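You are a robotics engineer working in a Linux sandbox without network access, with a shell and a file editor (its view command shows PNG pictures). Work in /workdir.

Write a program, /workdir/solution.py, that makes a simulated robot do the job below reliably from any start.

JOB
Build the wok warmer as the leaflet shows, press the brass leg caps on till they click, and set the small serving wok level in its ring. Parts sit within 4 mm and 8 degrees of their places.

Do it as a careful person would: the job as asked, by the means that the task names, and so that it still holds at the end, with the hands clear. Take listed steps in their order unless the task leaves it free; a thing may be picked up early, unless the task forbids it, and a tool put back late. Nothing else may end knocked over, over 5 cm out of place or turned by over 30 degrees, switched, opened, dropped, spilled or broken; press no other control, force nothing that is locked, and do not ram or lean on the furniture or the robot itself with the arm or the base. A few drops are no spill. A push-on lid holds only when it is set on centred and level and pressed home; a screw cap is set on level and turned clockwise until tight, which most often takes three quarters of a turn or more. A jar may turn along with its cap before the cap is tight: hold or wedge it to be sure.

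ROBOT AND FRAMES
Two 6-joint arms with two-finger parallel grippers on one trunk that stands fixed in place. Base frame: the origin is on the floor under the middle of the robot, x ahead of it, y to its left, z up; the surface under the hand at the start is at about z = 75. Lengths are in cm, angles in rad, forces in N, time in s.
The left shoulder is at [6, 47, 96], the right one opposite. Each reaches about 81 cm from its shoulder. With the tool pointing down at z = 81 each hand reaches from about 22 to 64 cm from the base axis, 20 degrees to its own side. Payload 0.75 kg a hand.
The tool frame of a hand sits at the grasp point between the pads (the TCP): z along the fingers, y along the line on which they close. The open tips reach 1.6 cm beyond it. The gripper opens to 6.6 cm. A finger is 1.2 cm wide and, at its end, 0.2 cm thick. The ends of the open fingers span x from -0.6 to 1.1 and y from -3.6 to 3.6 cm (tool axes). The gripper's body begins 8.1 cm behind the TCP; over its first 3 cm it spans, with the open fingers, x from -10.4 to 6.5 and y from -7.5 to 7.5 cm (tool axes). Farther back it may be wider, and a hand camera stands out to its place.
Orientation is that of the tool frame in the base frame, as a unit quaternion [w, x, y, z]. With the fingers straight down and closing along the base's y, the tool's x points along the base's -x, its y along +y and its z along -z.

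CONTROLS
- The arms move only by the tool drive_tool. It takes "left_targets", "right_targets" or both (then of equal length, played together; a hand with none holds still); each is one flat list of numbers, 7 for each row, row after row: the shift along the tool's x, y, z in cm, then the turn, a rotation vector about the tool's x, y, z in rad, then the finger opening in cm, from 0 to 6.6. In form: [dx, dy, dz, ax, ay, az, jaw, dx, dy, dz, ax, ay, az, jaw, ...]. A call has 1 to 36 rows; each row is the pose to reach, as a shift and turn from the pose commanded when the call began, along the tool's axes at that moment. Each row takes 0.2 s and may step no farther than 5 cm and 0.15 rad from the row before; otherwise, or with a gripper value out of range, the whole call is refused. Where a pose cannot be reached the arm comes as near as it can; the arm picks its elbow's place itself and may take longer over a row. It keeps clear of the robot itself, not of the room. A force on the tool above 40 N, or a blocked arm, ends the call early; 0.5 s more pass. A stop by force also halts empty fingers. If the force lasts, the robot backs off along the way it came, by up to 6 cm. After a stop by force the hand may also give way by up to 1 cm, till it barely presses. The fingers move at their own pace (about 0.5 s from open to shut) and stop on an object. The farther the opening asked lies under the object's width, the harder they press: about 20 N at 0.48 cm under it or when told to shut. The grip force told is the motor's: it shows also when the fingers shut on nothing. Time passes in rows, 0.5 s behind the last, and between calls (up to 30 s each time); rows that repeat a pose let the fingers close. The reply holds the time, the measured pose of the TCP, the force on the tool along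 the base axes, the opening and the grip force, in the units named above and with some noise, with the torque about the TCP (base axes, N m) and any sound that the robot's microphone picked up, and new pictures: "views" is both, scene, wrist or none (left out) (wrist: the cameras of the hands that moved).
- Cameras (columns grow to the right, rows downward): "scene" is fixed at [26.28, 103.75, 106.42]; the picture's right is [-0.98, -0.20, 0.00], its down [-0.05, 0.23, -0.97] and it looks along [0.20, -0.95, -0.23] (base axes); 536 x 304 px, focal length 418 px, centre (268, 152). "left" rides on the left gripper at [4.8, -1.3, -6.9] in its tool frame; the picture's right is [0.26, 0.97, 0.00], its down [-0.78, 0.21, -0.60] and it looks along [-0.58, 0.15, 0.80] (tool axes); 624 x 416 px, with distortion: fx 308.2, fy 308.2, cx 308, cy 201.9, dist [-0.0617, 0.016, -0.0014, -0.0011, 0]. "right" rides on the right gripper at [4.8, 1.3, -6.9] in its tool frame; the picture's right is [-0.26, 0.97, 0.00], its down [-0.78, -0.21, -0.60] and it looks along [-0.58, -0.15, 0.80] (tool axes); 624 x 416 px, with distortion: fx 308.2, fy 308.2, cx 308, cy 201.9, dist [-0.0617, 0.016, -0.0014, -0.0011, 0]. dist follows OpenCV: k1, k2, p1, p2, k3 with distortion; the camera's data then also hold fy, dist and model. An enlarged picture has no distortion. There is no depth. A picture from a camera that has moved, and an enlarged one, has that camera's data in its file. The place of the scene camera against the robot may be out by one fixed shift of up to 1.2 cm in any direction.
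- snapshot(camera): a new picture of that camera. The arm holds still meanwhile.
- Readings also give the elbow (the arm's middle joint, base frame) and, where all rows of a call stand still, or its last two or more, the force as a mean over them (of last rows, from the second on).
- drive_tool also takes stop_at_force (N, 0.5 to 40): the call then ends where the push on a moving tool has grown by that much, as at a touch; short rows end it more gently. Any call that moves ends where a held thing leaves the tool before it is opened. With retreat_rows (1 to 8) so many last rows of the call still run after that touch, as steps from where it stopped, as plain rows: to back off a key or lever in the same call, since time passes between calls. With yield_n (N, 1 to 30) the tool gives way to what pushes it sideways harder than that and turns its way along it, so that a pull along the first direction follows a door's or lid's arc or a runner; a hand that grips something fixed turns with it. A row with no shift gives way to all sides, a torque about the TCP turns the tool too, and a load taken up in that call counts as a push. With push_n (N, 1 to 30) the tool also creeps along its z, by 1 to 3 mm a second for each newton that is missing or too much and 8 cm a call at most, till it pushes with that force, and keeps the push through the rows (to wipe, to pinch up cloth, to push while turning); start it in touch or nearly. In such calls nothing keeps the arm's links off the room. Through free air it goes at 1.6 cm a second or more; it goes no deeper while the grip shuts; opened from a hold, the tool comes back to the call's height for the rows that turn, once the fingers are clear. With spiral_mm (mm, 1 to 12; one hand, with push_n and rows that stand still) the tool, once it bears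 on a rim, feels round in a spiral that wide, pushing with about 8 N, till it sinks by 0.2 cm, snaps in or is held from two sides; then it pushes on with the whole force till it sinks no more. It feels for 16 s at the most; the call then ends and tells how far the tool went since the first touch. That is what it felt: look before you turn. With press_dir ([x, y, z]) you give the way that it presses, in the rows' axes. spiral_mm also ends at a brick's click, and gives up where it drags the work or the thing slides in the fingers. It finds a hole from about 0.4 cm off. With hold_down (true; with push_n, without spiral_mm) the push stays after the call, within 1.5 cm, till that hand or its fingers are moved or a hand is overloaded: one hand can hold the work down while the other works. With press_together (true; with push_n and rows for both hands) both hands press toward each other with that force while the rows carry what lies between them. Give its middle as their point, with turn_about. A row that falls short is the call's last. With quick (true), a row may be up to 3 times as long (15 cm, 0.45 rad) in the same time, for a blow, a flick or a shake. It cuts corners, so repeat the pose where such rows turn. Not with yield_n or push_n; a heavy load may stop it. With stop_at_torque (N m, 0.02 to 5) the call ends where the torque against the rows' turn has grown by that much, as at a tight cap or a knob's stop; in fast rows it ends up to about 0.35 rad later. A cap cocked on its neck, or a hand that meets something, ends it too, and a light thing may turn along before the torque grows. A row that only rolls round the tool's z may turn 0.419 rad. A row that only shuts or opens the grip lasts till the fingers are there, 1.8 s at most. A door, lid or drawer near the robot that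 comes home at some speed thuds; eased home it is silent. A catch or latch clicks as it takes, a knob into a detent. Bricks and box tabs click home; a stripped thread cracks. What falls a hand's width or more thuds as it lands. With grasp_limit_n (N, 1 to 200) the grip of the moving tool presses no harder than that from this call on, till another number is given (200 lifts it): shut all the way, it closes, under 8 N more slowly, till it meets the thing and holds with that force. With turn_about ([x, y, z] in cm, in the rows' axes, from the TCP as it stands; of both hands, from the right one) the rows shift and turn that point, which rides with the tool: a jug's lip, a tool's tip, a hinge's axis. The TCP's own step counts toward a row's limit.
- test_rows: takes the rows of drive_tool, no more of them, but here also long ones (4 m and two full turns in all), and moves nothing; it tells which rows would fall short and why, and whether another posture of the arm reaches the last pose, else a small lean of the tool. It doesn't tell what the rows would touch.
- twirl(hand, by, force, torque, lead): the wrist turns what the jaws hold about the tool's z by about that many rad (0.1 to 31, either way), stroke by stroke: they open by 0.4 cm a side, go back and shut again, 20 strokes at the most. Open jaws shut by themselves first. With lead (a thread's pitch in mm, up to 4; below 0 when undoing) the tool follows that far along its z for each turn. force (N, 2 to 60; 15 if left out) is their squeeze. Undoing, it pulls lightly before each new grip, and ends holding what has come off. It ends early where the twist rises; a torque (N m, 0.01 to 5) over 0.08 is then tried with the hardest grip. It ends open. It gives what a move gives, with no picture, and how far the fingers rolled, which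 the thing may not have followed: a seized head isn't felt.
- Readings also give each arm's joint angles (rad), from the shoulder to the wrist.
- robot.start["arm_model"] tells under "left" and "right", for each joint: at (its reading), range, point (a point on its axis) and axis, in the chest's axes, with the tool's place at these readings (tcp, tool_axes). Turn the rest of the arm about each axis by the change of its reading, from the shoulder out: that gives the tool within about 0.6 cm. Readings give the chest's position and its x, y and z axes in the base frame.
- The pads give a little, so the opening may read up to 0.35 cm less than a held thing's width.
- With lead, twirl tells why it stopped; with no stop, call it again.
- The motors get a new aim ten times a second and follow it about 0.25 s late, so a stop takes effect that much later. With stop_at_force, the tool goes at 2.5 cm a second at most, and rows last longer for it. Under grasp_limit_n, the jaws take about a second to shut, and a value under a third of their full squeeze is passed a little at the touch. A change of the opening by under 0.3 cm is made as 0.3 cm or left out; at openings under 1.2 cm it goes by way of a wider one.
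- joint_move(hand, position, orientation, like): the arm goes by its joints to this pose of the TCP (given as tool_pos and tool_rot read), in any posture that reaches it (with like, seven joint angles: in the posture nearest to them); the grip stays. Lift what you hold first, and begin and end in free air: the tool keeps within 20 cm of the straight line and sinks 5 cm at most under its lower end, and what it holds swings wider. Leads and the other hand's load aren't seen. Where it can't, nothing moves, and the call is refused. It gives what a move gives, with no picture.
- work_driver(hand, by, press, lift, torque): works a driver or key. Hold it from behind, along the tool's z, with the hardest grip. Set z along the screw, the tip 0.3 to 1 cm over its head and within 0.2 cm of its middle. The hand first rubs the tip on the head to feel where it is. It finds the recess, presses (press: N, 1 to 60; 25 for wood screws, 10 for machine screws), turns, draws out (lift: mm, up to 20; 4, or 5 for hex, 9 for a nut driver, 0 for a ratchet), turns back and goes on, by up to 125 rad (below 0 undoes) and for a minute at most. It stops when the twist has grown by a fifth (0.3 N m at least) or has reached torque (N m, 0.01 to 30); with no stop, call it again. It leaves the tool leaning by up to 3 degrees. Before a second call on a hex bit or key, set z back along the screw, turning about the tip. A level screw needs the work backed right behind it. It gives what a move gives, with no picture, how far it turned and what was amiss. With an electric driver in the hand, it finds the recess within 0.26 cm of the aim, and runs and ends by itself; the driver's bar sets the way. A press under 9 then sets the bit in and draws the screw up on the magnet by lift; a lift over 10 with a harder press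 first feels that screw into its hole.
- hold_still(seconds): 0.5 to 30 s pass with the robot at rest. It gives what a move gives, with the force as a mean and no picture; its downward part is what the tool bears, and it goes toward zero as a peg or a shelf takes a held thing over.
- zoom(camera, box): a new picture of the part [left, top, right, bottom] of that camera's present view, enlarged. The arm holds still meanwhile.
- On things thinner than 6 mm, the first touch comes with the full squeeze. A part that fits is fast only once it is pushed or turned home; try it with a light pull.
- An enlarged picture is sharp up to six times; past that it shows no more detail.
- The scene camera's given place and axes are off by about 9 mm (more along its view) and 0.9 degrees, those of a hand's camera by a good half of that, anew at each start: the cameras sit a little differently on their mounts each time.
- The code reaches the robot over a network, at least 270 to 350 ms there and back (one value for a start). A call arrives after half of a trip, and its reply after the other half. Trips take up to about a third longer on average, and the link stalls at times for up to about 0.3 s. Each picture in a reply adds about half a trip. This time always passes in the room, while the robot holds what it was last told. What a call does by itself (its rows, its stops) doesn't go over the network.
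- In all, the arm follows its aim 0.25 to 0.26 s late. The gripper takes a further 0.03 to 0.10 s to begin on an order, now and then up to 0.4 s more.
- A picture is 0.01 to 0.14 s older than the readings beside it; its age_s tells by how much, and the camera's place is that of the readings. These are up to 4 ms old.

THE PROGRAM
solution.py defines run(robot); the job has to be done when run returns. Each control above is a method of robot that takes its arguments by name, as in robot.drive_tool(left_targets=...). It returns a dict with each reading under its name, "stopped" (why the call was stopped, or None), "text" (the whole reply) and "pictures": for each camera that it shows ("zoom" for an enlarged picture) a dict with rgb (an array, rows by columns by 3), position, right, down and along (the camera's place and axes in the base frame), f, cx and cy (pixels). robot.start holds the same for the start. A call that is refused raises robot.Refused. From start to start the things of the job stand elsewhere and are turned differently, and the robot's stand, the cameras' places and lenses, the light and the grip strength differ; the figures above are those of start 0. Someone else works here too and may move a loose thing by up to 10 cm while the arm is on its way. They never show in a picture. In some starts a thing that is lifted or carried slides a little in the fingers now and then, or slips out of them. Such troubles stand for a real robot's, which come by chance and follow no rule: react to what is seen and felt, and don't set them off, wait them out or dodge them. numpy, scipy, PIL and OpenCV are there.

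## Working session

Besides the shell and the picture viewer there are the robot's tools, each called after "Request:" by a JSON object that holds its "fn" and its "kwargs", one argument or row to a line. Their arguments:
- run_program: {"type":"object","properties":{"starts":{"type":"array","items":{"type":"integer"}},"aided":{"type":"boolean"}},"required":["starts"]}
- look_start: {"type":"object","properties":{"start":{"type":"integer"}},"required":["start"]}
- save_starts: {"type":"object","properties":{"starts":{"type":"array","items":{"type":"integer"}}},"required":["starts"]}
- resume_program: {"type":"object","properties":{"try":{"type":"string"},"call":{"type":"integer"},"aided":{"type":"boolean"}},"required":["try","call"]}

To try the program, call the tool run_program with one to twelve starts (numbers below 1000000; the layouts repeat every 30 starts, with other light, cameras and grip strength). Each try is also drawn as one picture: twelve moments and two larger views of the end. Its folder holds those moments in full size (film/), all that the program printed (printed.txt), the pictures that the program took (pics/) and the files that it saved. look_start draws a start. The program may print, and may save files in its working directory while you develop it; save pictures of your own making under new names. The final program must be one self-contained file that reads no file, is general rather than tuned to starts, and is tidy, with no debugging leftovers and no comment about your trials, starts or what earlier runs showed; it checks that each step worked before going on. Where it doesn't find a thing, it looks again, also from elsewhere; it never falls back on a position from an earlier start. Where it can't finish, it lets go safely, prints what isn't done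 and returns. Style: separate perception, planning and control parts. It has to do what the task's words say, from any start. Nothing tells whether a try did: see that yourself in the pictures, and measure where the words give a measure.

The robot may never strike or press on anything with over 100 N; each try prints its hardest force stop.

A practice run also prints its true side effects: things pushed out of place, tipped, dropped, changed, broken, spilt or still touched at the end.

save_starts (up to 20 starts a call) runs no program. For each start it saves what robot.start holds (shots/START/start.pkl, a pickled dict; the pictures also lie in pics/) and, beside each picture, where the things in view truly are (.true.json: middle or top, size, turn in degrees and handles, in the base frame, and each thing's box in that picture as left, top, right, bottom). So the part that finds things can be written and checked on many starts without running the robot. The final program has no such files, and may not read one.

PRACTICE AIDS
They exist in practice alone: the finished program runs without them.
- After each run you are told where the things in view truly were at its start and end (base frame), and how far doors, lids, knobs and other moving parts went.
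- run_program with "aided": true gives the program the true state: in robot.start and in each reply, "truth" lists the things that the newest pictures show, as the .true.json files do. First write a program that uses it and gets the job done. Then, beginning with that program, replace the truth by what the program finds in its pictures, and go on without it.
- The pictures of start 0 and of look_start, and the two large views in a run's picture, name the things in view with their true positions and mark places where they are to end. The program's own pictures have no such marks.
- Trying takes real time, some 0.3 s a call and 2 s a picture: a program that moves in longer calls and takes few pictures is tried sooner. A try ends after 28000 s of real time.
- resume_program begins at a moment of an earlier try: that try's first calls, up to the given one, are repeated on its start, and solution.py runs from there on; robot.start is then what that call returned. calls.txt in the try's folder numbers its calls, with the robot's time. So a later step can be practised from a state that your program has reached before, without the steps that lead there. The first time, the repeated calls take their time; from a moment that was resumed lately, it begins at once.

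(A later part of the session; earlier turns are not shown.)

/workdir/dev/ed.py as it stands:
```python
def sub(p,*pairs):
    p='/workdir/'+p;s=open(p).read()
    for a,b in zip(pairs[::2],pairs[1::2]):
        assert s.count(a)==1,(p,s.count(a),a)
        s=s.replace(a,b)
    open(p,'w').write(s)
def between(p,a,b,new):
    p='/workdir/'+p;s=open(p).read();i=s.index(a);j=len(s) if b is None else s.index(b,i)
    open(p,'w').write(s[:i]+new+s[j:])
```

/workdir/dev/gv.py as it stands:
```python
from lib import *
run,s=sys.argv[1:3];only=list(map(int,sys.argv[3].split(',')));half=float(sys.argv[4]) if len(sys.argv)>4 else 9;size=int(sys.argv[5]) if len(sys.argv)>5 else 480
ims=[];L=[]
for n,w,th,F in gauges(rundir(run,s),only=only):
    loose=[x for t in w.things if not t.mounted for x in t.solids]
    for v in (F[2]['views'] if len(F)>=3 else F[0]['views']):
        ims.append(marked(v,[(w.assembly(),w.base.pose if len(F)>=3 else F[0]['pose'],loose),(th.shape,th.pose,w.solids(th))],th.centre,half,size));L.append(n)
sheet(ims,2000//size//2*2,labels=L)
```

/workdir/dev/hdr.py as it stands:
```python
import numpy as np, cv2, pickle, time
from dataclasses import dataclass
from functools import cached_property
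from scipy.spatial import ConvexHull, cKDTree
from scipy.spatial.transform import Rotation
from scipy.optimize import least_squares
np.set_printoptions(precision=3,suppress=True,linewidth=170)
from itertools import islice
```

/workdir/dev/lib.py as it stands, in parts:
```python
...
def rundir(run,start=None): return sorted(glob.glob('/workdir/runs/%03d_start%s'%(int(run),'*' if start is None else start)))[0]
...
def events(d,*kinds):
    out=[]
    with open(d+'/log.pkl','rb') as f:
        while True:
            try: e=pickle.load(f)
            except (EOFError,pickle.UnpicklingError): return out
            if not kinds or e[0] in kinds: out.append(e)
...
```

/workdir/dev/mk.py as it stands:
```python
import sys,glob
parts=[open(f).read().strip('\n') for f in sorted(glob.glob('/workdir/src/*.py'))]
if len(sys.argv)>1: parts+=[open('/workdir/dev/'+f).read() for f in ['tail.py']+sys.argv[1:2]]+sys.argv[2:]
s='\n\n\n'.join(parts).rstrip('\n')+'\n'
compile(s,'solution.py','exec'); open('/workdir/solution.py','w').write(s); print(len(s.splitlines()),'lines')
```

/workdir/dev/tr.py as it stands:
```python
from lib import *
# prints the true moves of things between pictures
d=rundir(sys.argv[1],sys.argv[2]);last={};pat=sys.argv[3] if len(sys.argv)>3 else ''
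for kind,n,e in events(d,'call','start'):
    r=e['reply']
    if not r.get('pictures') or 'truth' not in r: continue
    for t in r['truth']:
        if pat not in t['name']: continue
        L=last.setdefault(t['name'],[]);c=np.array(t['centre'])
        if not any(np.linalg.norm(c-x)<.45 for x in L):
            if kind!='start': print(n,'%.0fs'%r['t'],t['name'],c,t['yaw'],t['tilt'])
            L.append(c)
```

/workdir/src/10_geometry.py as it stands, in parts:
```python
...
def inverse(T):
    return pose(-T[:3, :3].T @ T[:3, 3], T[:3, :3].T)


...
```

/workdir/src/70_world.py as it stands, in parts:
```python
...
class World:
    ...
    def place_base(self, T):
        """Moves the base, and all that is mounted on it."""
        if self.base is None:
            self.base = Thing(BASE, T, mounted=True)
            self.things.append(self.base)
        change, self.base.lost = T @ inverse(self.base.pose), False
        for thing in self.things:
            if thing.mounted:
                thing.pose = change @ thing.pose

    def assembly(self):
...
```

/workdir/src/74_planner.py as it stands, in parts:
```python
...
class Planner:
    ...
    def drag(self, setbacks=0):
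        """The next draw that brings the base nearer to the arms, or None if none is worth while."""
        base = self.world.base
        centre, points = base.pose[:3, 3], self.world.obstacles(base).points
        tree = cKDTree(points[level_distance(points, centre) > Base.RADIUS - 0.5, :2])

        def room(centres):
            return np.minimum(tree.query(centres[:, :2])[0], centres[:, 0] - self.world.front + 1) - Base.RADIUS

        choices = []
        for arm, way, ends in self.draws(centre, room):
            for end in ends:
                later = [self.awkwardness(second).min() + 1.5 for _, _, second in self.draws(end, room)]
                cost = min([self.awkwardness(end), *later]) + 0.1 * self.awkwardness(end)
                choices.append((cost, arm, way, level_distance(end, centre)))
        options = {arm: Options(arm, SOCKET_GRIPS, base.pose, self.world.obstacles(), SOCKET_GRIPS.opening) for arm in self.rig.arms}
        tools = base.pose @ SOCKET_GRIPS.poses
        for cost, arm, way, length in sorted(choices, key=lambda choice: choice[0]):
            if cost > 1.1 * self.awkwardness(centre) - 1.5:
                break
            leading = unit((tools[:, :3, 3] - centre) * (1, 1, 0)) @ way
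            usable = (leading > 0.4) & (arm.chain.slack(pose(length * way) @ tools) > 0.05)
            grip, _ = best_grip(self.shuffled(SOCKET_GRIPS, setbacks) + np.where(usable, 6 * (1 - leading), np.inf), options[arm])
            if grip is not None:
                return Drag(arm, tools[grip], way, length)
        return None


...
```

Request:
{"fn": "run_program", "kwargs": {
  "starts": [3,4,21,28],
  "aided": true
}}

```text
start 3: the program ran to its end; ended at 637 s after 289 calls; force stops 0; side effects: none; picture: runs/018_start3/film.png
truly, at the start (base frame, cm): iron warmer base middle [47.1, 6.2, 76.1], turned -92.0 degrees; burner holder middle [38.1, -8.9, 77.2], turned -173.0 degrees; blue fuel cell middle [43.7, -20.9, 77.6], turned -89.0 degrees; brass flame collar middle [43.0, -31.3, 76.5], turned -31.0 degrees; green wind plate middle [54.1, -13.7, 78.7], turned 1.0 degrees; green wind plate middle [54.2, -20.7, 78.7], turned 1.0 degrees; green wind plate middle [54.4, -27.7, 78.7], turned 1.0 degrees; warmer leg middle [63.1, -17.5, 80.6], turned -89.0 degrees; warmer leg middle [63.3, -23.5, 80.6], turned -89.0 degrees; warmer leg middle [63.4, -29.5, 80.6], turned -89.0 degrees; black wok ring middle [36.8, 33.5, 77.4], turned -87.0 degrees; small serving wok middle [57.3, 34.4, 79.0], turned -87.0 degrees; brass leg cap middle [53.7, -30.5, 76.6], turned 4.0 degrees; warmer parts board middle [49.2, -20.8, 76.0], turned -89.0 degrees; folded work t-shirt middle [48.2, -52.9, 77.9], turned -89.0 degrees; folded work t-shirt middle [48.7, -52.3, 76.0], turned -91.0 degrees
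truly, at the end (base frame, cm): iron warmer base middle [38.1, 5.7, 76.1], turned -80.0 degrees; burner holder middle [38.1, -8.9, 77.2], turned -173.0 degrees; blue fuel cell middle [43.7, -20.9, 77.6], turned -89.0 degrees; brass flame collar middle [43.0, -31.3, 76.5], turned -31.0 degrees; green wind plate middle [54.1, -13.7, 78.7], turned 1.0 degrees; green wind plate middle [54.2, -20.7, 78.7], turned 1.0 degrees; green wind plate middle [54.4, -27.7, 78.7], turned 1.0 degrees; warmer leg middle [63.0, -11.5, 80.6], turned -89.0 degrees; warmer leg middle [63.1, -17.5, 80.6], turned -89.0 degrees; warmer leg middle [63.3, -23.5, 80.6], turned -89.0 degrees; warmer leg middle [63.4, -29.5, 80.6], turned -89.0 degrees; black wok ring middle [36.8, 33.5, 77.4], turned -87.0 degrees; small serving wok middle [57.3, 34.4, 79.0], turned -87.0 degrees; brass leg cap middle [34.4, -23.5, 76.6], turned 87.0 degrees; brass leg cap middle [53.7, -30.5, 76.6], turned 4.0 degrees; serving wok board middle [46.8, 33.9, 76.0], turned -87.0 degrees
self.calibrate, arm, count)
    ~~~~~~~~~~~~^^^^^^^^^^^^^^^^^^^^^^^^^^^^
  File "solution.py", line 2233, in persist
    raise Unfinished(reason)
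<run_path>.Unfinished: the base is nowhere to be seen
 1 cpu 119

start 4: the program ran to its end; ended at 560 s after 254 calls; force stops 0; side effects: none; picture: runs/018_start4/film.png
truly, at the start (base frame, cm): iron warmer base middle [46.9, 7.3, 76.1], turned -98.0 degrees; burner holder middle [43.0, -13.0, 77.2], turned -88.0 degrees; blue fuel cell middle [43.8, -20.6, 77.6], turned 1.0 degrees; brass flame collar middle [40.5, -29.4, 76.5], turned 89.0 degrees; green wind plate middle [55.8, -13.6, 78.7], turned 0.0 degrees; green wind plate middle [55.8, -20.6, 78.7], turned 0.0 degrees; green wind plate middle [55.8, -27.6, 78.7], turned 0.0 degrees; warmer leg middle [64.8, -11.7, 80.6], turned -90.0 degrees; warmer leg middle [64.8, -17.7, 80.6], turned -90.0 degrees; warmer leg middle [64.8, -23.7, 80.6], turned -90.0 degrees; warmer leg middle [64.8, -29.7, 80.6], turned -90.0 degrees; black wok ring middle [37.6, 33.8, 77.4], turned -88.0 degrees; small serving wok middle [58.1, 34.5, 79.0], turned -88.0 degrees; brass leg cap middle [37.2, -7.8, 76.6], turned -173.0 degrees; brass leg cap middle [50.0, -14.7, 76.6], turned 65.0 degrees; brass leg cap middle [34.0, -18.5, 76.6], turned 127.0 degrees
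truly, at the end (base frame, cm): iron warmer base middle [42.7, 9.3, 76.1], turned -87.0 degrees; burner holder middle [43.0, -13.0, 77.2], turned -88.0 degrees; blue fuel cell middle [43.8, -20.6, 77.6], turned 1.0 degrees; brass flame collar middle [40.5, -29.4, 76.5], turned 89.0 degrees; green wind plate middle [55.8, -13.6, 78.7], turned 0.0 degrees; green wind plate middle [55.8, -20.6, 78.7], turned 0.0 degrees; green wind plate middle [55.8, -27.6, 78.7], turned 0.0 degrees; warmer leg middle [64.8, -11.7, 80.6], turned -90.0 degrees; warmer leg middle [64.8, -17.7, 80.6], turned -90.0 degrees; warmer leg middle [64.8, -23.7, 80.6], turned -90.0 degrees; warmer leg middle [64.8, -29.7, 80.6], turned -90.0 degrees; black wok ring middle [37.6, 33.8, 77.4], turned -88.0 degrees; small serving wok middle [58.1, 34.5, 79.0], turned -88.0 degrees; brass leg cap middle [37.2, -7.8, 76.6], turned -173.0 degrees; brass leg cap middle [34.0, -18.5, 76.6], turned 127.0 degrees; brass leg cap middle [56.8, -33.0, 76.6], turned 38.0 degrees
elf.persist(self.bring_base_near)
    ~~~~~~~~~~~~^^^^^^^^^^^^^^^^^^^^^^
  File "solution.py", line 2233, in persist
    raise Unfinished(reason)
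<run_path>.Unfinished: the base is nowhere to be seen
 1 cpu 112

start 21: the program ran to its end; ended at 545 s after 252 calls; force stops 0; side effects: none; picture: runs/018_start21/film.png
truly, at the start (base frame, cm): iron warmer base middle [43.2, 6.8, 76.1], turned 100.0 degrees; burner holder middle [28.7, -12.2, 77.1], turned 174.0 degrees; blue fuel cell middle [39.4, -20.7, 77.6], turned 66.0 degrees; brass flame collar middle [28.1, -32.2, 76.2], turned -2.0 degrees; green wind plate middle [51.8, -14.5, 78.7], turned 0.0 degrees; green wind plate middle [51.8, -21.5, 78.7], turned 0.0 degrees; green wind plate middle [51.8, -28.5, 78.7], turned 0.0 degrees; warmer leg middle [60.8, -12.5, 80.6], turned -90.0 degrees; warmer leg middle [60.8, -18.5, 80.6], turned -90.0 degrees; warmer leg middle [60.8, -24.5, 80.6], turned -90.0 degrees; warmer leg middle [60.8, -30.5, 80.6], turned -90.0 degrees; black wok ring middle [39.5, 34.7, 77.4], turned -92.0 degrees; small serving wok middle [60.0, 33.8, 79.0], turned -92.0 degrees; brass leg cap middle [50.1, -24.2, 76.6], turned 161.0 degrees; brass leg cap middle [41.8, -13.2, 76.6], turned 99.0 degrees; brass leg cap middle [40.1, -32.2, 76.6], turned 96.0 degrees
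truly, at the end (base frame, cm): iron warmer base middle [39.2, 3.9, 76.1], turned 91.0 degrees; burner holder middle [28.7, -12.2, 77.1], turned 174.0 degrees; blue fuel cell middle [39.4, -20.7, 77.6], turned 66.0 degrees; brass flame collar middle [28.1, -32.2, 76.2], turned -2.0 degrees; green wind plate middle [51.8, -14.5, 78.7], turned 0.0 degrees; green wind plate middle [51.8, -21.5, 78.7], turned 0.0 degrees; green wind plate middle [51.8, -28.5, 78.7], turned 0.0 degrees; warmer leg middle [60.8, -12.5, 80.6], turned -90.0 degrees; warmer leg middle [60.8, -18.5, 80.6], turned -90.0 degrees; warmer leg middle [60.8, -24.5, 80.6], turned -90.0 degrees; warmer leg middle [60.8, -30.5, 80.6], turned -90.0 degrees; black wok ring middle [39.5, 34.7, 77.4], turned -92.0 degrees; small serving wok middle [60.0, 33.8, 79.0], turned -92.0 degrees; brass leg cap middle [50.1, -24.2, 76.6], turned 161.0 degrees; brass leg cap middle [41.8, -13.2, 76.6], turned 99.0 degrees; brass leg cap middle [40.1, -32.2, 76.6], turned 96.0 degrees
elf.persist(self.bring_base_near)
    ~~~~~~~~~~~~^^^^^^^^^^^^^^^^^^^^^^
  File "solution.py", line 2233, in persist
    raise Unfinished(reason)
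<run_path>.Unfinished: the base is nowhere to be seen
 1 cpu 95

start 28: the program ran to its end; ended at 638 s after 275 calls; force stops 0; side effects: none; picture: runs/018_start28/film.png
truly, at the start (base frame, cm): iron warmer base middle [50.6, -0.9, 76.1], turned -90.0 degrees; burner holder middle [46.3, -22.5, 77.2], turned -90.0 degrees; blue fuel cell middle [38.2, -19.0, 77.6], turned -161.0 degrees; brass flame collar middle [47.5, -30.9, 76.5], turned -82.0 degrees; green wind plate middle [56.8, -24.5, 78.7], turned 0.0 degrees; green wind plate middle [56.8, -31.5, 78.7], turned 0.0 degrees; green wind plate middle [56.8, -38.5, 78.7], turned 0.0 degrees; warmer leg middle [65.8, -22.5, 80.6], turned -90.0 degrees; warmer leg middle [65.8, -28.5, 80.6], turned -90.0 degrees; warmer leg middle [65.8, -34.5, 80.6], turned -90.0 degrees; warmer leg middle [65.8, -40.5, 80.6], turned -90.0 degrees; black wok ring middle [44.7, 24.6, 77.4], turned -93.0 degrees; small serving wok middle [65.2, 23.6, 79.0], turned -93.0 degrees; brass leg cap middle [35.8, -33.7, 76.6], turned -61.0 degrees; brass leg cap middle [33.7, -45.6, 75.8], turned -46.0 degrees; brass leg cap middle [37.3, -25.7, 76.6], turned 143.0 degrees
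truly, at the end (base frame, cm): iron warmer base middle [41.7, -5.4, 76.1], turned -98.0 degrees; burner holder middle [46.3, -22.5, 77.2], turned -90.0 degrees; blue fuel cell middle [38.2, -19.0, 77.6], turned -161.0 degrees; brass flame collar middle [47.5, -30.9, 76.5], turned -82.0 degrees; green wind plate middle [56.8, -24.5, 78.7], turned 0.0 degrees; green wind plate middle [56.8, -31.5, 78.7], turned 0.0 degrees; green wind plate middle [56.8, -38.5, 78.7], turned 0.0 degrees; warmer leg middle [65.8, -22.5, 80.6], turned -90.0 degrees; warmer leg middle [65.8, -28.5, 80.6], turned -90.0 degrees; warmer leg middle [65.8, -34.5, 80.6], turned -90.0 degrees; warmer leg middle [65.8, -40.5, 80.6], turned -90.0 degrees; black wok ring middle [44.7, 24.6, 77.4], turned -93.0 degrees; small serving wok middle [65.2, 23.6, 79.0], turned -93.0 degrees; brass leg cap middle [35.8, -33.7, 76.6], turned -61.0 degrees; brass leg cap middle [33.7, -45.6, 75.8], turned -46.0 degrees; brass leg cap middle [37.3, -25.7, 76.6], turned 143.0 degrees
self.calibrate, arm, count)
    ~~~~~~~~~~~~^^^^^^^^^^^^^^^^^^^^^^^^^^^^
  File "solution.py", line 2233, in persist
    raise Unfinished(reason)
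<run_path>.Unfinished: the base is nowhere to be seen
 1 cpu 121
```

```bash
cd /workdir && cat > dev/lg.sh <<'EOF'
#!/bin/bash
# usage: lg.sh RUN START [grep pattern]
sed 's/ cpu.*//; s/  */ /g; s/\[ /[/g' /workdir/runs/$(printf %03d $((10#$1)))_start$2/log.txt | grep -E "^\[" | grep -E "${3:-.}" | cut -c1-${4:-175}
EOF
chmod +x dev/lg.sh; dev/lg.sh 18 21 | head -32; dev/lg.sh 18 28 | sed -n 16,36p
```

```text
[3 5s] add left surprise inf sup 0.79 seen 0.81 base xyz [43.24 6.44 75. ] tilt 0.0 yaw 6.0
[5 11s] add left surprise 1.6 sup 0.73 seen 0.82 base xyz [43.99 6.42 75. ] tilt 0.0 yaw 8.4
[7 18s] add left surprise 1.7 sup 0.66 seen 0.73 base xyz [43.9 6.47 75. ] tilt 0.0 yaw 9.3
[9 22s] add left surprise 1.2 sup 0.75 seen 0.90 base xyz [43.82 6.52 75. ] tilt 0.0 yaw 9.5
[12 29s] add left surprise 0.6 sup 0.77 seen 0.68 base xyz [43.86 6.53 75. ] tilt 0.0 yaw 9.6
[14 34s] add left surprise 0.8 sup 0.72 seen 0.90 base xyz [43.89 6.53 75. ] tilt 0.0 yaw 9.6
[17 48s] add left surprise 2.7 sup 0.70 seen 0.93 base xyz [43.93 6.49 75. ] tilt 0.0 yaw 9.7
[19 54s] add left surprise 0.7 sup 0.79 seen 0.84 base xyz [43.94 6.5 75. ] tilt 0.0 yaw 9.7
[22 62s] add left surprise 1.0 sup 0.71 seen 0.74 base xyz [43.93 6.51 75. ] tilt 0.0 yaw 9.6
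[25 71s] add right surprise inf sup 0.75 seen 0.89 base xyz [44.2 5.83 75. ] tilt 0.0 yaw 97.0
[27 77s] add right surprise 1.3 sup 0.70 seen 0.89 base xyz [44.25 6.09 75. ] tilt 0.0 yaw 97.9
[29 82s] add right surprise 0.8 sup 0.67 seen 0.70 base xyz [44.15 6.02 75. ] tilt 0.0 yaw 98.7
[32 91s] add right surprise 0.7 sup 0.78 seen 0.90 base xyz [44.08 6.02 75. ] tilt 0.0 yaw 98.8
[35 102s] add right surprise 0.6 sup 0.72 seen 0.74 base xyz [44.11 6.05 75. ] tilt 0.0 yaw 99.0
[37 107s] add right surprise 0.8 sup 0.72 seen 0.97 base xyz [44.13 6.06 75. ] tilt 0.0 yaw 99.1
[39 112s] add right surprise 0.6 sup 0.76 seen 0.94 base xyz [44.14 6.07 75. ] tilt 0.0 yaw 99.0
[41 117s] add right surprise 0.8 sup 0.65 seen 0.74 base xyz [44.15 6.1 75. ] tilt 0.0 yaw 99.1
[44 124s] add left surprise 0.9 sup 0.79 seen 0.93 base xyz [43.85 6.32 75. ] tilt 0.0 yaw 99.4
[78 218s] study 0.90 moved [-0.05 0.1 0.09 0.49 -0.25 0.01] xyz [36.75 -13.07 75.87] tilt 0.6 yaw 0.0
[81 223s] study 0.90 moved [0.03 0.02 -0.01 0.46 -0.37 0.01] xyz [50.58 -24.73 75.92] tilt 0.6 yaw 0.0
[84 227s] study 0.93 moved [0.12 -0.02 -0.07 0. -0.64 -0.01] xyz [40.51 -32.67 75.87] tilt 0.6 yaw -0.0
[87 232s] study 0.89 moved [0. 0.07 0.2 0.44 -0.18 0. ] xyz [42.38 -13.64 75.86] tilt 0.5 yaw 0.0
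[87 232s] survey 17
[87 232s] DRAW right [-0.83 -0.56 0. ] 6.000000000000003
[95 245s] clasp width 2.26 off [-0.09 -0.04 0.12 -0.44 -0.26 0.02]
[104 259s] add right surprise 58.1 sup 0.69 seen 0.99 base xyz [40.19 3.78 75. ] tilt 0.0 yaw 90.8
[104 259s] DRAW right [-0.81 -0.58 0. ] 2.0
[107 265s] TROUBLE the base is not where it was | persist:2230 bring_base_near:2265 draw:2094
[124 299s] TROUBLE the base is nowhere to be seen | set_right:2244 calibrate:2251 calibrate:1761 seek_base:1757
[140 330s] TROUBLE the base is nowhere to be seen | set_right:2244 calibrate:2251 calibrate:1761 seek_base:1757
[156 361s] TROUBLE the base is nowhere to be seen | set_right:2244 calibrate:2251 calibrate:1761 seek_base:1757
[172 392s] TROUBLE the base is nowhere to be seen | set_right:2244 calibrate:2251 calibrate:1761 seek_base:1757
[38 111s] add right surprise 0.3 sup 0.71 seen 0.77 base xyz [50.63 -1.08 75. ] tilt 0.0 yaw -89.8
[41 120s] add right surprise 0.6 sup 0.72 seen 0.83 base xyz [50.63 -1.06 75. ] tilt 0.0 yaw -89.8
[45 132s] add left surprise 0.8 sup 0.79 seen 0.88 base xyz [50.31 -0.81 75. ] tilt 0.0 yaw -89.6
[79 229s] study 0.89 moved [-0.14 0.05 0.16 0.06 -0.03 0.01] xyz [37.09 -25.65 75.85] tilt 0.1 yaw 0.0
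[82 233s] study 0.93 moved [0. 0.01 -0.01 0.13 -0.57 0. ] xyz [35.56 -33.65 75.92] tilt 0.6 yaw -0.0
[85 237s] study 0.92 moved [0.06 -0.01 -0.14 0.19 -0.88 -0.01] xyz [39.55 -31.07 75.91] tilt 0.9 yaw -0.0
[88 242s] study 0.92 moved [0.13 -0.23 -0.13 -3.67 2.12 -14.64] xyz [34.01 -45.07 75.68] tilt 85.8 yaw -44.6
[88 242s] survey 17
[88 242s] DRAW right [-0.9 -0.43 0. ] 10.0
[98 260s] clasp width 2.19 off [-0.04 -0.08 -0.16 -0.13 0.15 -0.2 ]
[111 282s] add right surprise 112.0 sup 0.76 seen 0.96 base xyz [41.46 -5.39 75. ] tilt 0.0 yaw -97.7
[114 291s] add left surprise 11.9 sup 0.66 seen 0.88 base xyz [41.44 -5.47 75. ] tilt 0.0 yaw -98.3
[131 329s] TROUBLE the base is nowhere to be seen | persist:2230 calibrate:2251 calibrate:1761 seek_base:1757
[147 363s] TROUBLE the base is nowhere to be seen | persist:2230 calibrate:2251 calibrate:1761 seek_base:1757
[163 398s] TROUBLE the base is nowhere to be seen | persist:2230 calibrate:2251 calibrate:1761 seek_base:1757
[179 432s] TROUBLE the base is nowhere to be seen | persist:2230 calibrate:2251 calibrate:1761 seek_base:1757
[195 466s] TROUBLE the base is nowhere to be seen | persist:2230 calibrate:2251 calibrate:1761 seek_base:1757
[211 500s] TROUBLE the base is nowhere to be seen | persist:2230 calibrate:2251 calibrate:1761 seek_base:1757
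[227 535s] TROUBLE the base is nowhere to be seen | persist:2230 calibrate:2251 calibrate:1761 seek_base:1757
[243 568s] TROUBLE the base is nowhere to be seen | persist:2230 calibrate:2251 calibrate:1761 seek_base:1757
[259 603s] TROUBLE the base is nowhere to be seen | persist:2230 calibrate:2251 calibrate:1761 seek_base:1757
```

```bash
cd /workdir/dev && python - <<'EOF'
from lib import *
for run,s in ((18,21),(17,21)):
    W=events(rundir(run,s),'end')[0][2]['world'];print(np.linalg.svd(W['things'][0][1][:3,:3])[1])
from ed import *
sub('src/70_world.py','''        change, self.base.lost = T @ inverse(self.base.pose), False
        for thing in self.things:
            if thing.mounted:
                thing.pose = change @ thing.pose
''','''        back, self.base.lost = np.linalg.inv(self.base.pose), False
        for thing in self.things:
            if thing.mounted:
                thing.pose = T @ back @ thing.pose
''')
EOF
grep -n "inverse(" ../src/*.py | grep -v "^../src/[1-5]" | cut -c1-200
```

```text
[1.263 1.169 1.   ]
[1.026 1.    0.963]
../src/60_control.py:44:            origin, targets = inverse(self.chain.forward(self.aim)), []
../src/60_control.py:170:        swing = inverse(arm.chain.forward(arm.q) @ arm.chain.given_mount) @ given_camera_pose(reply["pictures"]["zoom"])
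../src/70_world.py:61:        return Assembly([(inverse(self.base.pose) @ thing.pose, thing.shape) for thing in self.things if thing.mounted], (BASE, RING))
../src/70_world.py:70:            local = apply(inverse(board.pose), points)
../src/70_world.py:109:                gap = hull.distance(apply(inverse(place), near)).min(initial=gap)
../src/76_inspector.py:113:        far_view.correct(world.base.pose @ inverse(far.pose))
../src/80_worker.py:97:        grip = inverse(base.pose) @ drag.start
../src/80_worker.py:121:        start = like(thing.pose, believed, thing.shape) @ inverse(believed) @ move.start
../src/80_worker.py:123:        self.hold = Hold(arm, thing, inverse(start) @ thing.pose, Place(thing.pose, 1.2 * (thing.shape in (LEG, PLATE))))
../src/80_worker.py:137:            hold.in_hand = inverse(hold.arm.pose) @ hold.thing.pose
../src/80_worker.py:142:        T = like(place.pose, hold.thing.pose, hold.thing.shape) @ inverse(hold.in_hand)
../src/80_worker.py:209:            self.deliver(hold.origin, like(hold.origin.pose, hold.origin.pose, hold.thing.shape) @ inverse(hold.in_hand))
```

```bash
cd /workdir && sed -i 's/self.awkwardness(centre) - 1.5:/self.awkwardness(centre) - 2.2:/' src/74_planner.py && python dev/mk.py t3.py
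```

```text
2429 lines
```

Request:
{"fn": "run_program", "kwargs": {
  "starts": [3,21,28],
  "aided": true
}}

```text
start 3: the program ran to its end; ended at 2166 s after 1043 calls; force stops 0; side effects: none; picture: runs/019_start3/film.png
truly, at the start (base frame, cm): iron warmer base middle [47.1, 6.2, 76.1], turned -92.0 degrees; burner holder middle [38.1, -8.9, 77.2], turned -173.0 degrees; blue fuel cell middle [43.7, -20.9, 77.6], turned -89.0 degrees; brass flame collar middle [43.0, -31.3, 76.5], turned -31.0 degrees; green wind plate middle [54.1, -13.7, 78.7], turned 1.0 degrees; green wind plate middle [54.2, -20.7, 78.7], turned 1.0 degrees; green wind plate middle [54.4, -27.7, 78.7], turned 1.0 degrees; warmer leg middle [63.1, -17.5, 80.6], turned -89.0 degrees; warmer leg middle [63.3, -23.5, 80.6], turned -89.0 degrees; warmer leg middle [63.4, -29.5, 80.6], turned -89.0 degrees; black wok ring middle [36.8, 33.5, 77.4], turned -87.0 degrees; small serving wok middle [57.3, 34.4, 79.0], turned -87.0 degrees; brass leg cap middle [53.7, -30.5, 76.6], turned 4.0 degrees; warmer parts board middle [49.2, -20.8, 76.0], turned -89.0 degrees; folded work t-shirt middle [48.2, -52.9, 77.9], turned -89.0 degrees; folded work t-shirt middle [48.7, -52.3, 76.0], turned -91.0 degrees
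truly, at the end (base frame, cm): iron warmer base middle [37.7, 6.0, 76.1], turned -79.0 degrees; burner holder middle [37.7, 6.0, 77.3], turned 154.0 degrees; brass flame collar middle [37.7, 6.1, 79.4], turned -21.0 degrees; green wind plate middle [36.6, 11.7, 78.8], turned 10.0 degrees; green wind plate middle [43.4, 7.1, 78.8], turned 101.0 degrees; green wind plate middle [38.7, 0.2, 78.8], turned 11.0 degrees; warmer leg middle [42.1, 12.4, 80.7], turned -49.0 degrees; warmer leg middle [33.3, -0.5, 80.7], turned -52.0 degrees; warmer leg middle [44.1, 1.6, 80.7], turned -48.0 degrees; warmer leg middle [31.3, 10.3, 80.7], turned -17.0 degrees; black wok ring middle [36.9, 5.4, 85.7], turned -170.0 degrees; small serving wok middle [57.3, 34.4, 79.0], turned -87.0 degrees; brass leg cap middle [34.4, -23.5, 76.6], turned 87.0 degrees; brass leg cap middle [29.3, -16.0, 75.7], turned -122.0 degrees; brass leg cap middle [53.7, -30.5, 76.6], turned 4.0 degrees; serving wok board middle [46.8, 33.9, 76.0], turned -87.0 degrees
t(self.mount, shape, place)
    ~~~~~~~~~~~~^^^^^^^^^^^^^^^^^^^^^^^^^^
  File "solution.py", line 2233, in persist
    raise Unfinished(reason)
<run_path>.Unfinished: a wok ring is nowhere to be seen
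 11 cpu 413

start 21: the program ran to its end; ended at 875 s after 420 calls; force stops 0; side effects: none; picture: runs/019_start21/film.png
truly, at the start (base frame, cm): iron warmer base middle [43.2, 6.8, 76.1], turned 100.0 degrees; burner holder middle [28.7, -12.2, 77.1], turned 174.0 degrees; blue fuel cell middle [39.4, -20.7, 77.6], turned 66.0 degrees; brass flame collar middle [28.1, -32.2, 76.2], turned -2.0 degrees; green wind plate middle [51.8, -14.5, 78.7], turned 0.0 degrees; green wind plate middle [51.8, -21.5, 78.7], turned 0.0 degrees; green wind plate middle [51.8, -28.5, 78.7], turned 0.0 degrees; warmer leg middle [60.8, -12.5, 80.6], turned -90.0 degrees; warmer leg middle [60.8, -18.5, 80.6], turned -90.0 degrees; warmer leg middle [60.8, -24.5, 80.6], turned -90.0 degrees; warmer leg middle [60.8, -30.5, 80.6], turned -90.0 degrees; black wok ring middle [39.5, 34.7, 77.4], turned -92.0 degrees; small serving wok middle [60.0, 33.8, 79.0], turned -92.0 degrees; brass leg cap middle [50.1, -24.2, 76.6], turned 161.0 degrees; brass leg cap middle [41.8, -13.2, 76.6], turned 99.0 degrees; brass leg cap middle [40.1, -32.2, 76.6], turned 96.0 degrees
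truly, at the end (base frame, cm): iron warmer base middle [38.8, 3.4, 76.1], turned 91.0 degrees; burner holder middle [38.7, 3.4, 77.3], turned -113.0 degrees; blue fuel cell middle [38.8, 3.5, 78.0], turned 97.0 degrees; brass flame collar middle [38.8, 3.5, 79.4], turned 178.0 degrees; green wind plate middle [38.7, 9.1, 78.8], turned 0.0 degrees; green wind plate middle [33.0, 2.7, 79.2], turned 90.0 degrees; green wind plate middle [51.0, -28.5, 79.1], turned -1.0 degrees; warmer leg middle [60.8, -12.5, 80.6], turned -90.0 degrees; warmer leg middle [60.8, -18.5, 80.6], turned -90.0 degrees; warmer leg middle [60.8, -24.5, 80.6], turned -90.0 degrees; warmer leg middle [60.8, -30.5, 80.6], turned -90.0 degrees; black wok ring middle [39.5, 34.7, 77.4], turned -92.0 degrees; small serving wok middle [60.0, 33.8, 79.0], turned -92.0 degrees; brass leg cap middle [50.1, -24.2, 76.6], turned 161.0 degrees; brass leg cap middle [41.8, -13.2, 76.6], turned 99.0 degrees; brass leg cap middle [40.1, -32.2, 76.6], turned 96.0 degrees
.persist(self.mount, shape, place)
    ~~~~~~~~~~~~^^^^^^^^^^^^^^^^^^^^^^^^^^
  File "solution.py", line 2233, in persist
    raise Unfinished(reason)
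<run_path>.Unfinished: the left arm finds no way
 5 cpu 184

start 28: the program ran to its end; ended at 2248 s after 805 calls; force stops 0; side effects: none; picture: runs/019_start28/film.png
truly, at the start (base frame, cm): iron warmer base middle [50.6, -0.9, 76.1], turned -90.0 degrees; burner holder middle [46.3, -22.5, 77.2], turned -90.0 degrees; blue fuel cell middle [38.2, -19.0, 77.6], turned -161.0 degrees; brass flame collar middle [47.5, -30.9, 76.5], turned -82.0 degrees; green wind plate middle [56.8, -24.5, 78.7], turned 0.0 degrees; green wind plate middle [56.8, -31.5, 78.7], turned 0.0 degrees; green wind plate middle [56.8, -38.5, 78.7], turned 0.0 degrees; warmer leg middle [65.8, -22.5, 80.6], turned -90.0 degrees; warmer leg middle [65.8, -28.5, 80.6], turned -90.0 degrees; warmer leg middle [65.8, -34.5, 80.6], turned -90.0 degrees; warmer leg middle [65.8, -40.5, 80.6], turned -90.0 degrees; black wok ring middle [44.7, 24.6, 77.4], turned -93.0 degrees; small serving wok middle [65.2, 23.6, 79.0], turned -93.0 degrees; brass leg cap middle [35.8, -33.7, 76.6], turned -61.0 degrees; brass leg cap middle [33.7, -45.6, 75.8], turned -46.0 degrees; brass leg cap middle [37.3, -25.7, 76.6], turned 143.0 degrees
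truly, at the end (base frame, cm): iron warmer base middle [42.6, -5.0, 76.1], turned -96.0 degrees; burner holder middle [42.5, -5.0, 77.3], turned -69.0 degrees; blue fuel cell middle [42.5, -5.0, 78.0], turned -152.0 degrees; brass flame collar middle [42.4, -5.0, 79.4], turned -12.0 degrees; green wind plate middle [48.4, -5.6, 78.8], turned 85.0 degrees; green wind plate middle [56.2, -31.5, 79.1], turned 1.0 degrees; green wind plate middle [43.1, 0.8, 78.8], turned -6.0 degrees; warmer leg middle [65.8, -22.5, 80.6], turned -90.0 degrees; warmer leg middle [65.8, -28.5, 80.6], turned -90.0 degrees; warmer leg middle [65.8, -34.5, 80.6], turned -90.0 degrees; warmer leg middle [65.8, -40.5, 80.6], turned -90.0 degrees; black wok ring middle [44.7, 24.6, 77.4], turned -93.0 degrees; small serving wok middle [65.2, 23.6, 79.0], turned -93.0 degrees; brass leg cap middle [35.8, -33.7, 76.6], turned -61.0 degrees; brass leg cap middle [33.7, -45.6, 75.8], turned -46.0 degrees; brass leg cap middle [37.3, -25.7, 76.6], turned 143.0 degrees
self.mount, shape, place)
    ~~~~~~~~~~~~^^^^^^^^^^^^^^^^^^^^^^^^^^
  File "solution.py", line 2233, in persist
    raise Unfinished(reason)
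<run_path>.Unfinished: a wind plate is nowhere to be seen
 6 cpu 1326
```

```bash
cd /workdir; dev/lg.sh 19 3 "TAKE|TROUBLE|seat|FIND|STOPPED|SOUND|DRAW" 150 | head -90
```

```text
[32 94s] TROUBLE the right arm did not arrive (held back) | calibrate:2251 calibrate:1770 go:1704 move:1095
[96 262s] DRAW left [-0.91 0.4 0. ] 9.0
[117 298s] DRAW right [-0.52 -0.85 0. ] 4.999999999999999
[153 383s] TAKE burner holder right xyz [38.54 -8.93 75.95] tilt 1.2 yaw -0.0 pitch 21/20 cost 2.2 to xyz [38.22 6. 76. ] tilt 0.0 yaw -79.8
[179 429s] seat True hand off [-0.03 -0.04 0.06] force [-1.1 -2.2 6.1]
[186 439s] TAKE fuel cell right xyz [44.26 -21.12 75.8 ] tilt 0.8 yaw -0.0 pitch 10/10 cost 2.2 to xyz [38.2 5.96 76.32] tilt 0.3 yaw -79.8
[204 472s] TROUBLE the fuel cell sits badly in the hand | persist:2230 mount:2292 deliver:2168 tool_at:2136
[215 489s] seat True hand off [0.09 0.01 0.15] force [-1.6 -1.1 14.8]
[218 494s] TAKE fuel cell right xyz [44.28 -20.94 75.86] tilt 0.8 yaw -1.2 pitch 9/10 cost 2.3 to xyz [38.18 5.93 76.32] tilt 0.2 yaw -79.8
[233 515s] TROUBLE the fuel cell sits badly in the hand | persist:2230 mount:2292 deliver:2168 tool_at:2136
[244 532s] seat True hand off [0.01 0.07 0.18] force [1.6 0.7 15.8]
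[247 537s] TAKE fuel cell right xyz [44.62 -20.74 75.87] tilt 0.8 yaw -2.3 pitch 9/10 cost 2.3 to xyz [38.18 5.95 76.31] tilt 0.2 yaw -79.8
[263 559s] TROUBLE the right arm can't reach so far | persist:2230 mount:2292 deliver:2169 slide:1126
[273 574s] seat True hand off [0.23 0.2 0.17] force [-2. -3.6 14.2]
[276 579s] TAKE fuel cell right xyz [45.1 -20.35 75.86] tilt 0.7 yaw -3.4 pitch 9/10 cost 2.4 to xyz [38.18 5.95 76.32] tilt 0.2 yaw -79.8
[292 600s] TROUBLE the fuel cell sits badly in the hand | persist:2230 mount:2292 deliver:2168 tool_at:2136
[302 615s] seat True hand off [-0.01 -0.01 0.16] force [-2.5 -2.6 13.5]
[305 620s] TAKE fuel cell right xyz [45.52 -20.02 75.87] tilt 1.2 yaw -4.4 pitch 19/20 cost 2.6 to xyz [38.19 5.95 76.3 ] tilt 0.2 yaw -79.8
[329 655s] seat True hand off [0.13 -0.04 0.05] force [3.8 6.5 13.5]
[340 678s] TAKE flame collar right xyz [43.51 -31.38 75.63] tilt 0.3 yaw 0.0 pitch 0/0 cost 26.3 to xyz [42.15 -21.91 75.9 ] tilt 0.0 yaw 0.0
[359 705s] seat True hand off [0.03 0.02 -0.11] force [-4.2 -2.7 5.3]
[362 710s] TAKE flame collar right xyz [42.18 -21.89 75.79] tilt 0.4 yaw -14.7 pitch 10/10 cost 3.3 to xyz [38.2 5.92 78.83] tilt 0.3 yaw -79.8
[386 747s] seat True hand off [0.01 0.1 0.05] force [-1.8 -3.8 0.6]
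[393 757s] TAKE wind plate right xyz [54.56 -13.85 75.9 ] tilt 0.0 yaw 0.7 pitch 30/30 cost 5.5 to xyz [37.15 11.67 76.04] tilt 0.3 yaw -169.8
[418 796s] seat True hand off [-0.11 0.02 0.01] force [0.4 3. 7.9]
[425 806s] TAKE wind plate right xyz [54.65 -20.85 75.9 ] tilt 0.0 yaw 0.7 pitch 30/30 cost 3.3 to xyz [43.9 7.02 75.99] tilt 0.1 yaw 100.1
[448 844s] seat True hand off [0.03 -0.17 0.06] force [-6. -6.3 7.2]
[455 853s] TAKE wind plate right xyz [54.74 -27.84 75.9 ] tilt 0.0 yaw 0.7 pitch 10/10 cost 1.2 to xyz [39.27 0.31 75.99] tilt 0.2 yaw 10.2
[479 890s] seat True hand off [0.06 0. 0.24] force [3.3 4.3 13.9]
[486 900s] TAKE leg right xyz [63.53 -11.73 75.9 ] tilt 0.0 yaw 0.7 pitch 40/40 cost 2.4 to xyz [42.62 12.39 76.05] tilt 0.3 yaw -79.8
[512 947s] seat True hand off [0.02 0.09 0.06] force [3.9 7.7 7.5]
[519 957s] TAKE leg right xyz [63.76 -29.73 75.9 ] tilt 0.0 yaw 0.7 pitch 20/20 cost 1.5 to xyz [31.72 10.25 76.08] tilt 0.2 yaw -79.5
[545 999s] seat True hand off [0.02 -0.11 0.1 ] force [3.2 7.6 12.8]
[552 1009s] TAKE leg right xyz [63.68 -23.73 75.9 ] tilt 0.0 yaw 0.7 pitch 20/20 cost 1.3 to xyz [44.58 1.53 76.03] tilt 0.4 yaw -79.8
[574 1045s] seat True hand off [-0.04 -0.06 0.09] force [1.7 -0.2 5.3]
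[581 1055s] TAKE leg right xyz [63.61 -17.73 75.9 ] tilt 0.0 yaw 0.7 pitch 20/20 cost 1.6 to xyz [33.78 -0.41 75.92] tilt 0.5 yaw -79.8
[605 1092s] seat True hand off [0.04 -0.08 0.15] force [0.3 3.5 14.7]
[612 1102s] TROUBLE the leg has not stayed in its place | persist:2230 mount:2294 check:2191
[612 1102s] TAKE leg right xyz [33.86 -0.69 76.38] tilt 0.5 yaw 55.5 pitch 1/0 cost 1.6 to xyz [33.83 -0.42 75.94] tilt 0.5 yaw -79.9
[638 1151s] seat True hand off [-0.05 0.09 0.16] force [-2.2 -5.4 12.7]
[645 1161s] TAKE wok ring left xyz [37.54 33.5 77.15] tilt 0.3 yaw 2.3 pitch 0/0 cost 1.4 to xyz [38.15 6.02 83.8 ] tilt 0.3 yaw -79.8
[669 1209s] seat True hand off [-0.18 -0.01 -0.4 ] force [0. -1.6 4.9]
[676 1218s] TROUBLE the wok ring is not where it was | persist:2230 mount:2294 check:2189
[676 1218s] FIND wok ring [37.9 6.25 84.3 ] 1
[723 1313s] TROUBLE a wok ring is nowhere to be seen | persist:2229 set_right:2247 find:1949
[723 1313s] FIND wok ring [47.56 33.89 76.05] 1
[763 1426s] TROUBLE a wok ring is nowhere to be seen | persist:2230 mount:2290 next_move:2279 find:1949
[763 1426s] FIND wok ring [47.56 33.89 76.05] 1
[803 1532s] TROUBLE a wok ring is nowhere to be seen | persist:2230 mount:2290 next_move:2279 find:1949
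[803 1532s] FIND wok ring [47.56 33.89 76.05] 1
[843 1640s] TROUBLE a wok ring is nowhere to be seen | persist:2230 mount:2290 next_move:2279 find:1949
[843 1640s] FIND wok ring [47.56 33.89 76.05] 1
[883 1746s] TROUBLE a wok ring is nowhere to be seen | persist:2230 mount:2290 next_move:2279 find:1949
[883 1746s] FIND wok ring [47.56 33.89 76.05] 1
[923 1852s] TROUBLE a wok ring is nowhere to be seen | persist:2230 mount:2290 next_move:2279 find:1949
[923 1852s] FIND wok ring [47.56 33.89 76.05] 1
[963 1957s] TROUBLE a wok ring is nowhere to be seen | persist:2230 mount:2290 next_move:2279 find:1949
[963 1957s] FIND wok ring [47.56 33.89 76.05] 1
[1003 2061s] TROUBLE a wok ring is nowhere to be seen | persist:2230 mount:2290 next_move:2279 find:1949
[1003 2061s] FIND wok ring [47.56 33.89 76.05] 1
[1043 2166s] TROUBLE a wok ring is nowhere to be seen | persist:2230 mount:2290 next_move:2279 find:1949
```

```bash
cd /workdir && dev/lg.sh 19 3 . 190 | sed -n '/^\[186 /,/^\[340/p' | grep -v STATE | head -48; cd dev; python tr.py 19 3 cell
```

```text
[186 439s] gauge 0.65 0.64 0.55 0.55 moved [0.1 0.11 -0. 0.37 -0.19 0. ] off place [0.06 0.03 0.1 0.35 -0.33 0. ] tie [-0.06 -0.02 -0.01]
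[186 439s] TAKE fuel cell right xyz [44.26 -21.12 75.8 ] tilt 0.8 yaw -0.0 pitch 10/10 cost 2.2 to xyz [38.2 5.96 76.32] tilt 0.3 yaw -79.8
[189 445s] inspect 0.74 moved [-0.07 0.17 -0.1 -0.49 1.19 -0.22] xyz [44.19 -20.95 75.71] tilt 1.0 yaw -0.2
[196 454s] clasp width 4.81 off [0.15 0.06 -0.01 0.41 0.12 -0.13]
[204 472s] gauge 0.70 0.70 0.47 0.52 moved [-0.1 -0.23 0.2 3.66 -3.76 0. ] off place [0.02 -0.26 4.27 2.78 -4.02 0.08] tie [-0.08 -0.01 0.03]
[204 472s] TROUBLE the fuel cell sits badly in the hand | persist:2230 mount:2292 deliver:2168 tool_at:2136
[215 489s] seat True hand off [0.09 0.01 0.15] force [-1.6 -1.1 14.8]
[218 494s] TAKE fuel cell right xyz [44.28 -20.94 75.86] tilt 0.8 yaw -1.2 pitch 9/10 cost 2.3 to xyz [38.18 5.93 76.32] tilt 0.2 yaw -79.8
[221 498s] inspect 0.78 moved [0.33 0.13 -0.18 -0.11 0.27 -0.05] xyz [44.61 -20.81 75.69] tilt 1.0 yaw -1.3
[227 506s] clasp width 4.81 off [0.04 0.02 -0.03 0.14 0.22 -0.2 ]
[233 515s] gauge 0.72 0.72 0.55 0.55 moved [-0.06 -0.09 0.26 4. -2.74 0.09] off place [-0.36 -0.31 4.76 3.08 -3.2 0.08] tie [-0.08 -0.02 0.06]
[233 515s] TROUBLE the fuel cell sits badly in the hand | persist:2230 mount:2292 deliver:2168 tool_at:2136
[244 532s] seat True hand off [0.01 0.07 0.18] force [1.6 0.7 15.8]
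[247 537s] TAKE fuel cell right xyz [44.62 -20.74 75.87] tilt 0.8 yaw -2.3 pitch 9/10 cost 2.3 to xyz [38.18 5.95 76.31] tilt 0.2 yaw -79.8
[250 541s] inspect 0.77 moved [0.25 0.19 -0.18 -0.29 0.04 0.06] xyz [44.86 -20.55 75.69] tilt 1.0 yaw -2.3
[257 549s] clasp width 4.81 off [-0.08 0. -0.09 -0.18 0.6 0.1 ]
[263 559s] gauge 0.70 0.71 0.55 0.56 moved [-0.04 -0.01 0.32 4.07 -1.42 0.13] off place [-0.06 0.1 4.75 3.45 -1.63 0.06] tie [-0.09 0.03 0.03]
[263 559s] TROUBLE the right arm can't reach so far | persist:2230 mount:2292 deliver:2169 slide:1126
[273 574s] seat True hand off [0.23 0.2 0.17] force [-2. -3.6 14.2]
[276 579s] TAKE fuel cell right xyz [45.1 -20.35 75.86] tilt 0.7 yaw -3.4 pitch 9/10 cost 2.4 to xyz [38.18 5.95 76.32] tilt 0.2 yaw -79.8
[279 582s] inspect 0.76 moved [0.43 0.33 -0.15 -0.39 0.14 0.07] xyz [45.53 -20.02 75.71] tilt 1.0 yaw -3.3
[286 591s] clasp width 4.81 off [-0.02 -0.09 -0. -0.63 0.47 0.2 ]
[292 600s] gauge 0.70 0.73 0.54 0.55 moved [0.04 0.03 0.21 4.48 -2.79 0.12] off place [0.1 -0.24 4.67 3.58 -3.39 0.1 ] tie [-0.05 -0.03 0.04]
[292 600s] TROUBLE the fuel cell sits badly in the hand | persist:2230 mount:2292 deliver:2168 tool_at:2136
[302 615s] seat True hand off [-0.01 -0.01 0.16] force [-2.5 -2.6 13.5]
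[305 620s] TAKE fuel cell right xyz [45.52 -20.02 75.87] tilt 1.2 yaw -4.4 pitch 19/20 cost 2.6 to xyz [38.19 5.95 76.3 ] tilt 0.2 yaw -79.8
[308 624s] inspect 0.78 moved [0.29 0.17 -0.11 -0.51 0. 0.17] xyz [45.81 -19.85 75.76] tilt 1.4 yaw -4.2
[313 631s] clasp width 4.81 off [-0.08 0.26 -0.08 0.32 -0.1 -0.01]
[319 641s] gauge 0.78 0.67 0.52 0.53 moved [-0.05 -0.21 0.28 2.05 -2.45 -0.08] off place [-0.01 -0.22 4.86 1.27 -2.64 -0.01] tie [-0.06 -0. 0.03]
[323 646s] gauge 0.78 0.62 0.55 0.55 moved [-0.01 0.08 -0.18 1.27 0.12 -0.03] off place [-0.24 0.19 3.11 0.98 0.51 0.01] tie [-0.07 -0.02 0.04]
[329 655s] seat True hand off [0.13 -0.04 0.05] force [3.8 6.5 13.5]
[331 658s] gauge 0.75 0.56 0.53 0.54 moved [-0.04 -0.03 0.04 -1.78 0.89 0.01] off place [0.09 -0.05 0.09 -1.69 0.47 0.01] tie [-0.04 -0.03 0.03]
[336 665s] gauge 0.73 0.64 0.63 0.63 moved [-0.02 0.13 0.07 0.45 -0.21 0. ] off place [0.07 0.06 0.15 -1.28 0.22 0.01] tie [-0.03 -0.01 0.01]
[340 678s] study 0.61 moved [0.18 -0. -0.28 -1.79 -5.36 0.03] xyz [43.51 -31.38 75.63] tilt 0.3 yaw 0.0
203 471s blue fuel cell [37.6  5.7 82.3] -79.0 1
232 514s blue fuel cell [37.3  5.6 82.8] -79.0 1
250 541s blue fuel cell [ 44.4 -20.6  77.6] -91.0 0
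262 557s blue fuel cell [37.6  6.  82.8] -79.0 2
279 582s blue fuel cell [ 45.1 -20.   77.6] -93.0 0
322 645s blue fuel cell [37.5  6.1 81. ] -64.0 2
330 656s blue fuel cell [37.8  5.9 78. ] -64.0 0
```

```bash
cd /workdir/dev && python gv.py 19 3 204,292,331 4.5 490
```

```text
(no output)
```

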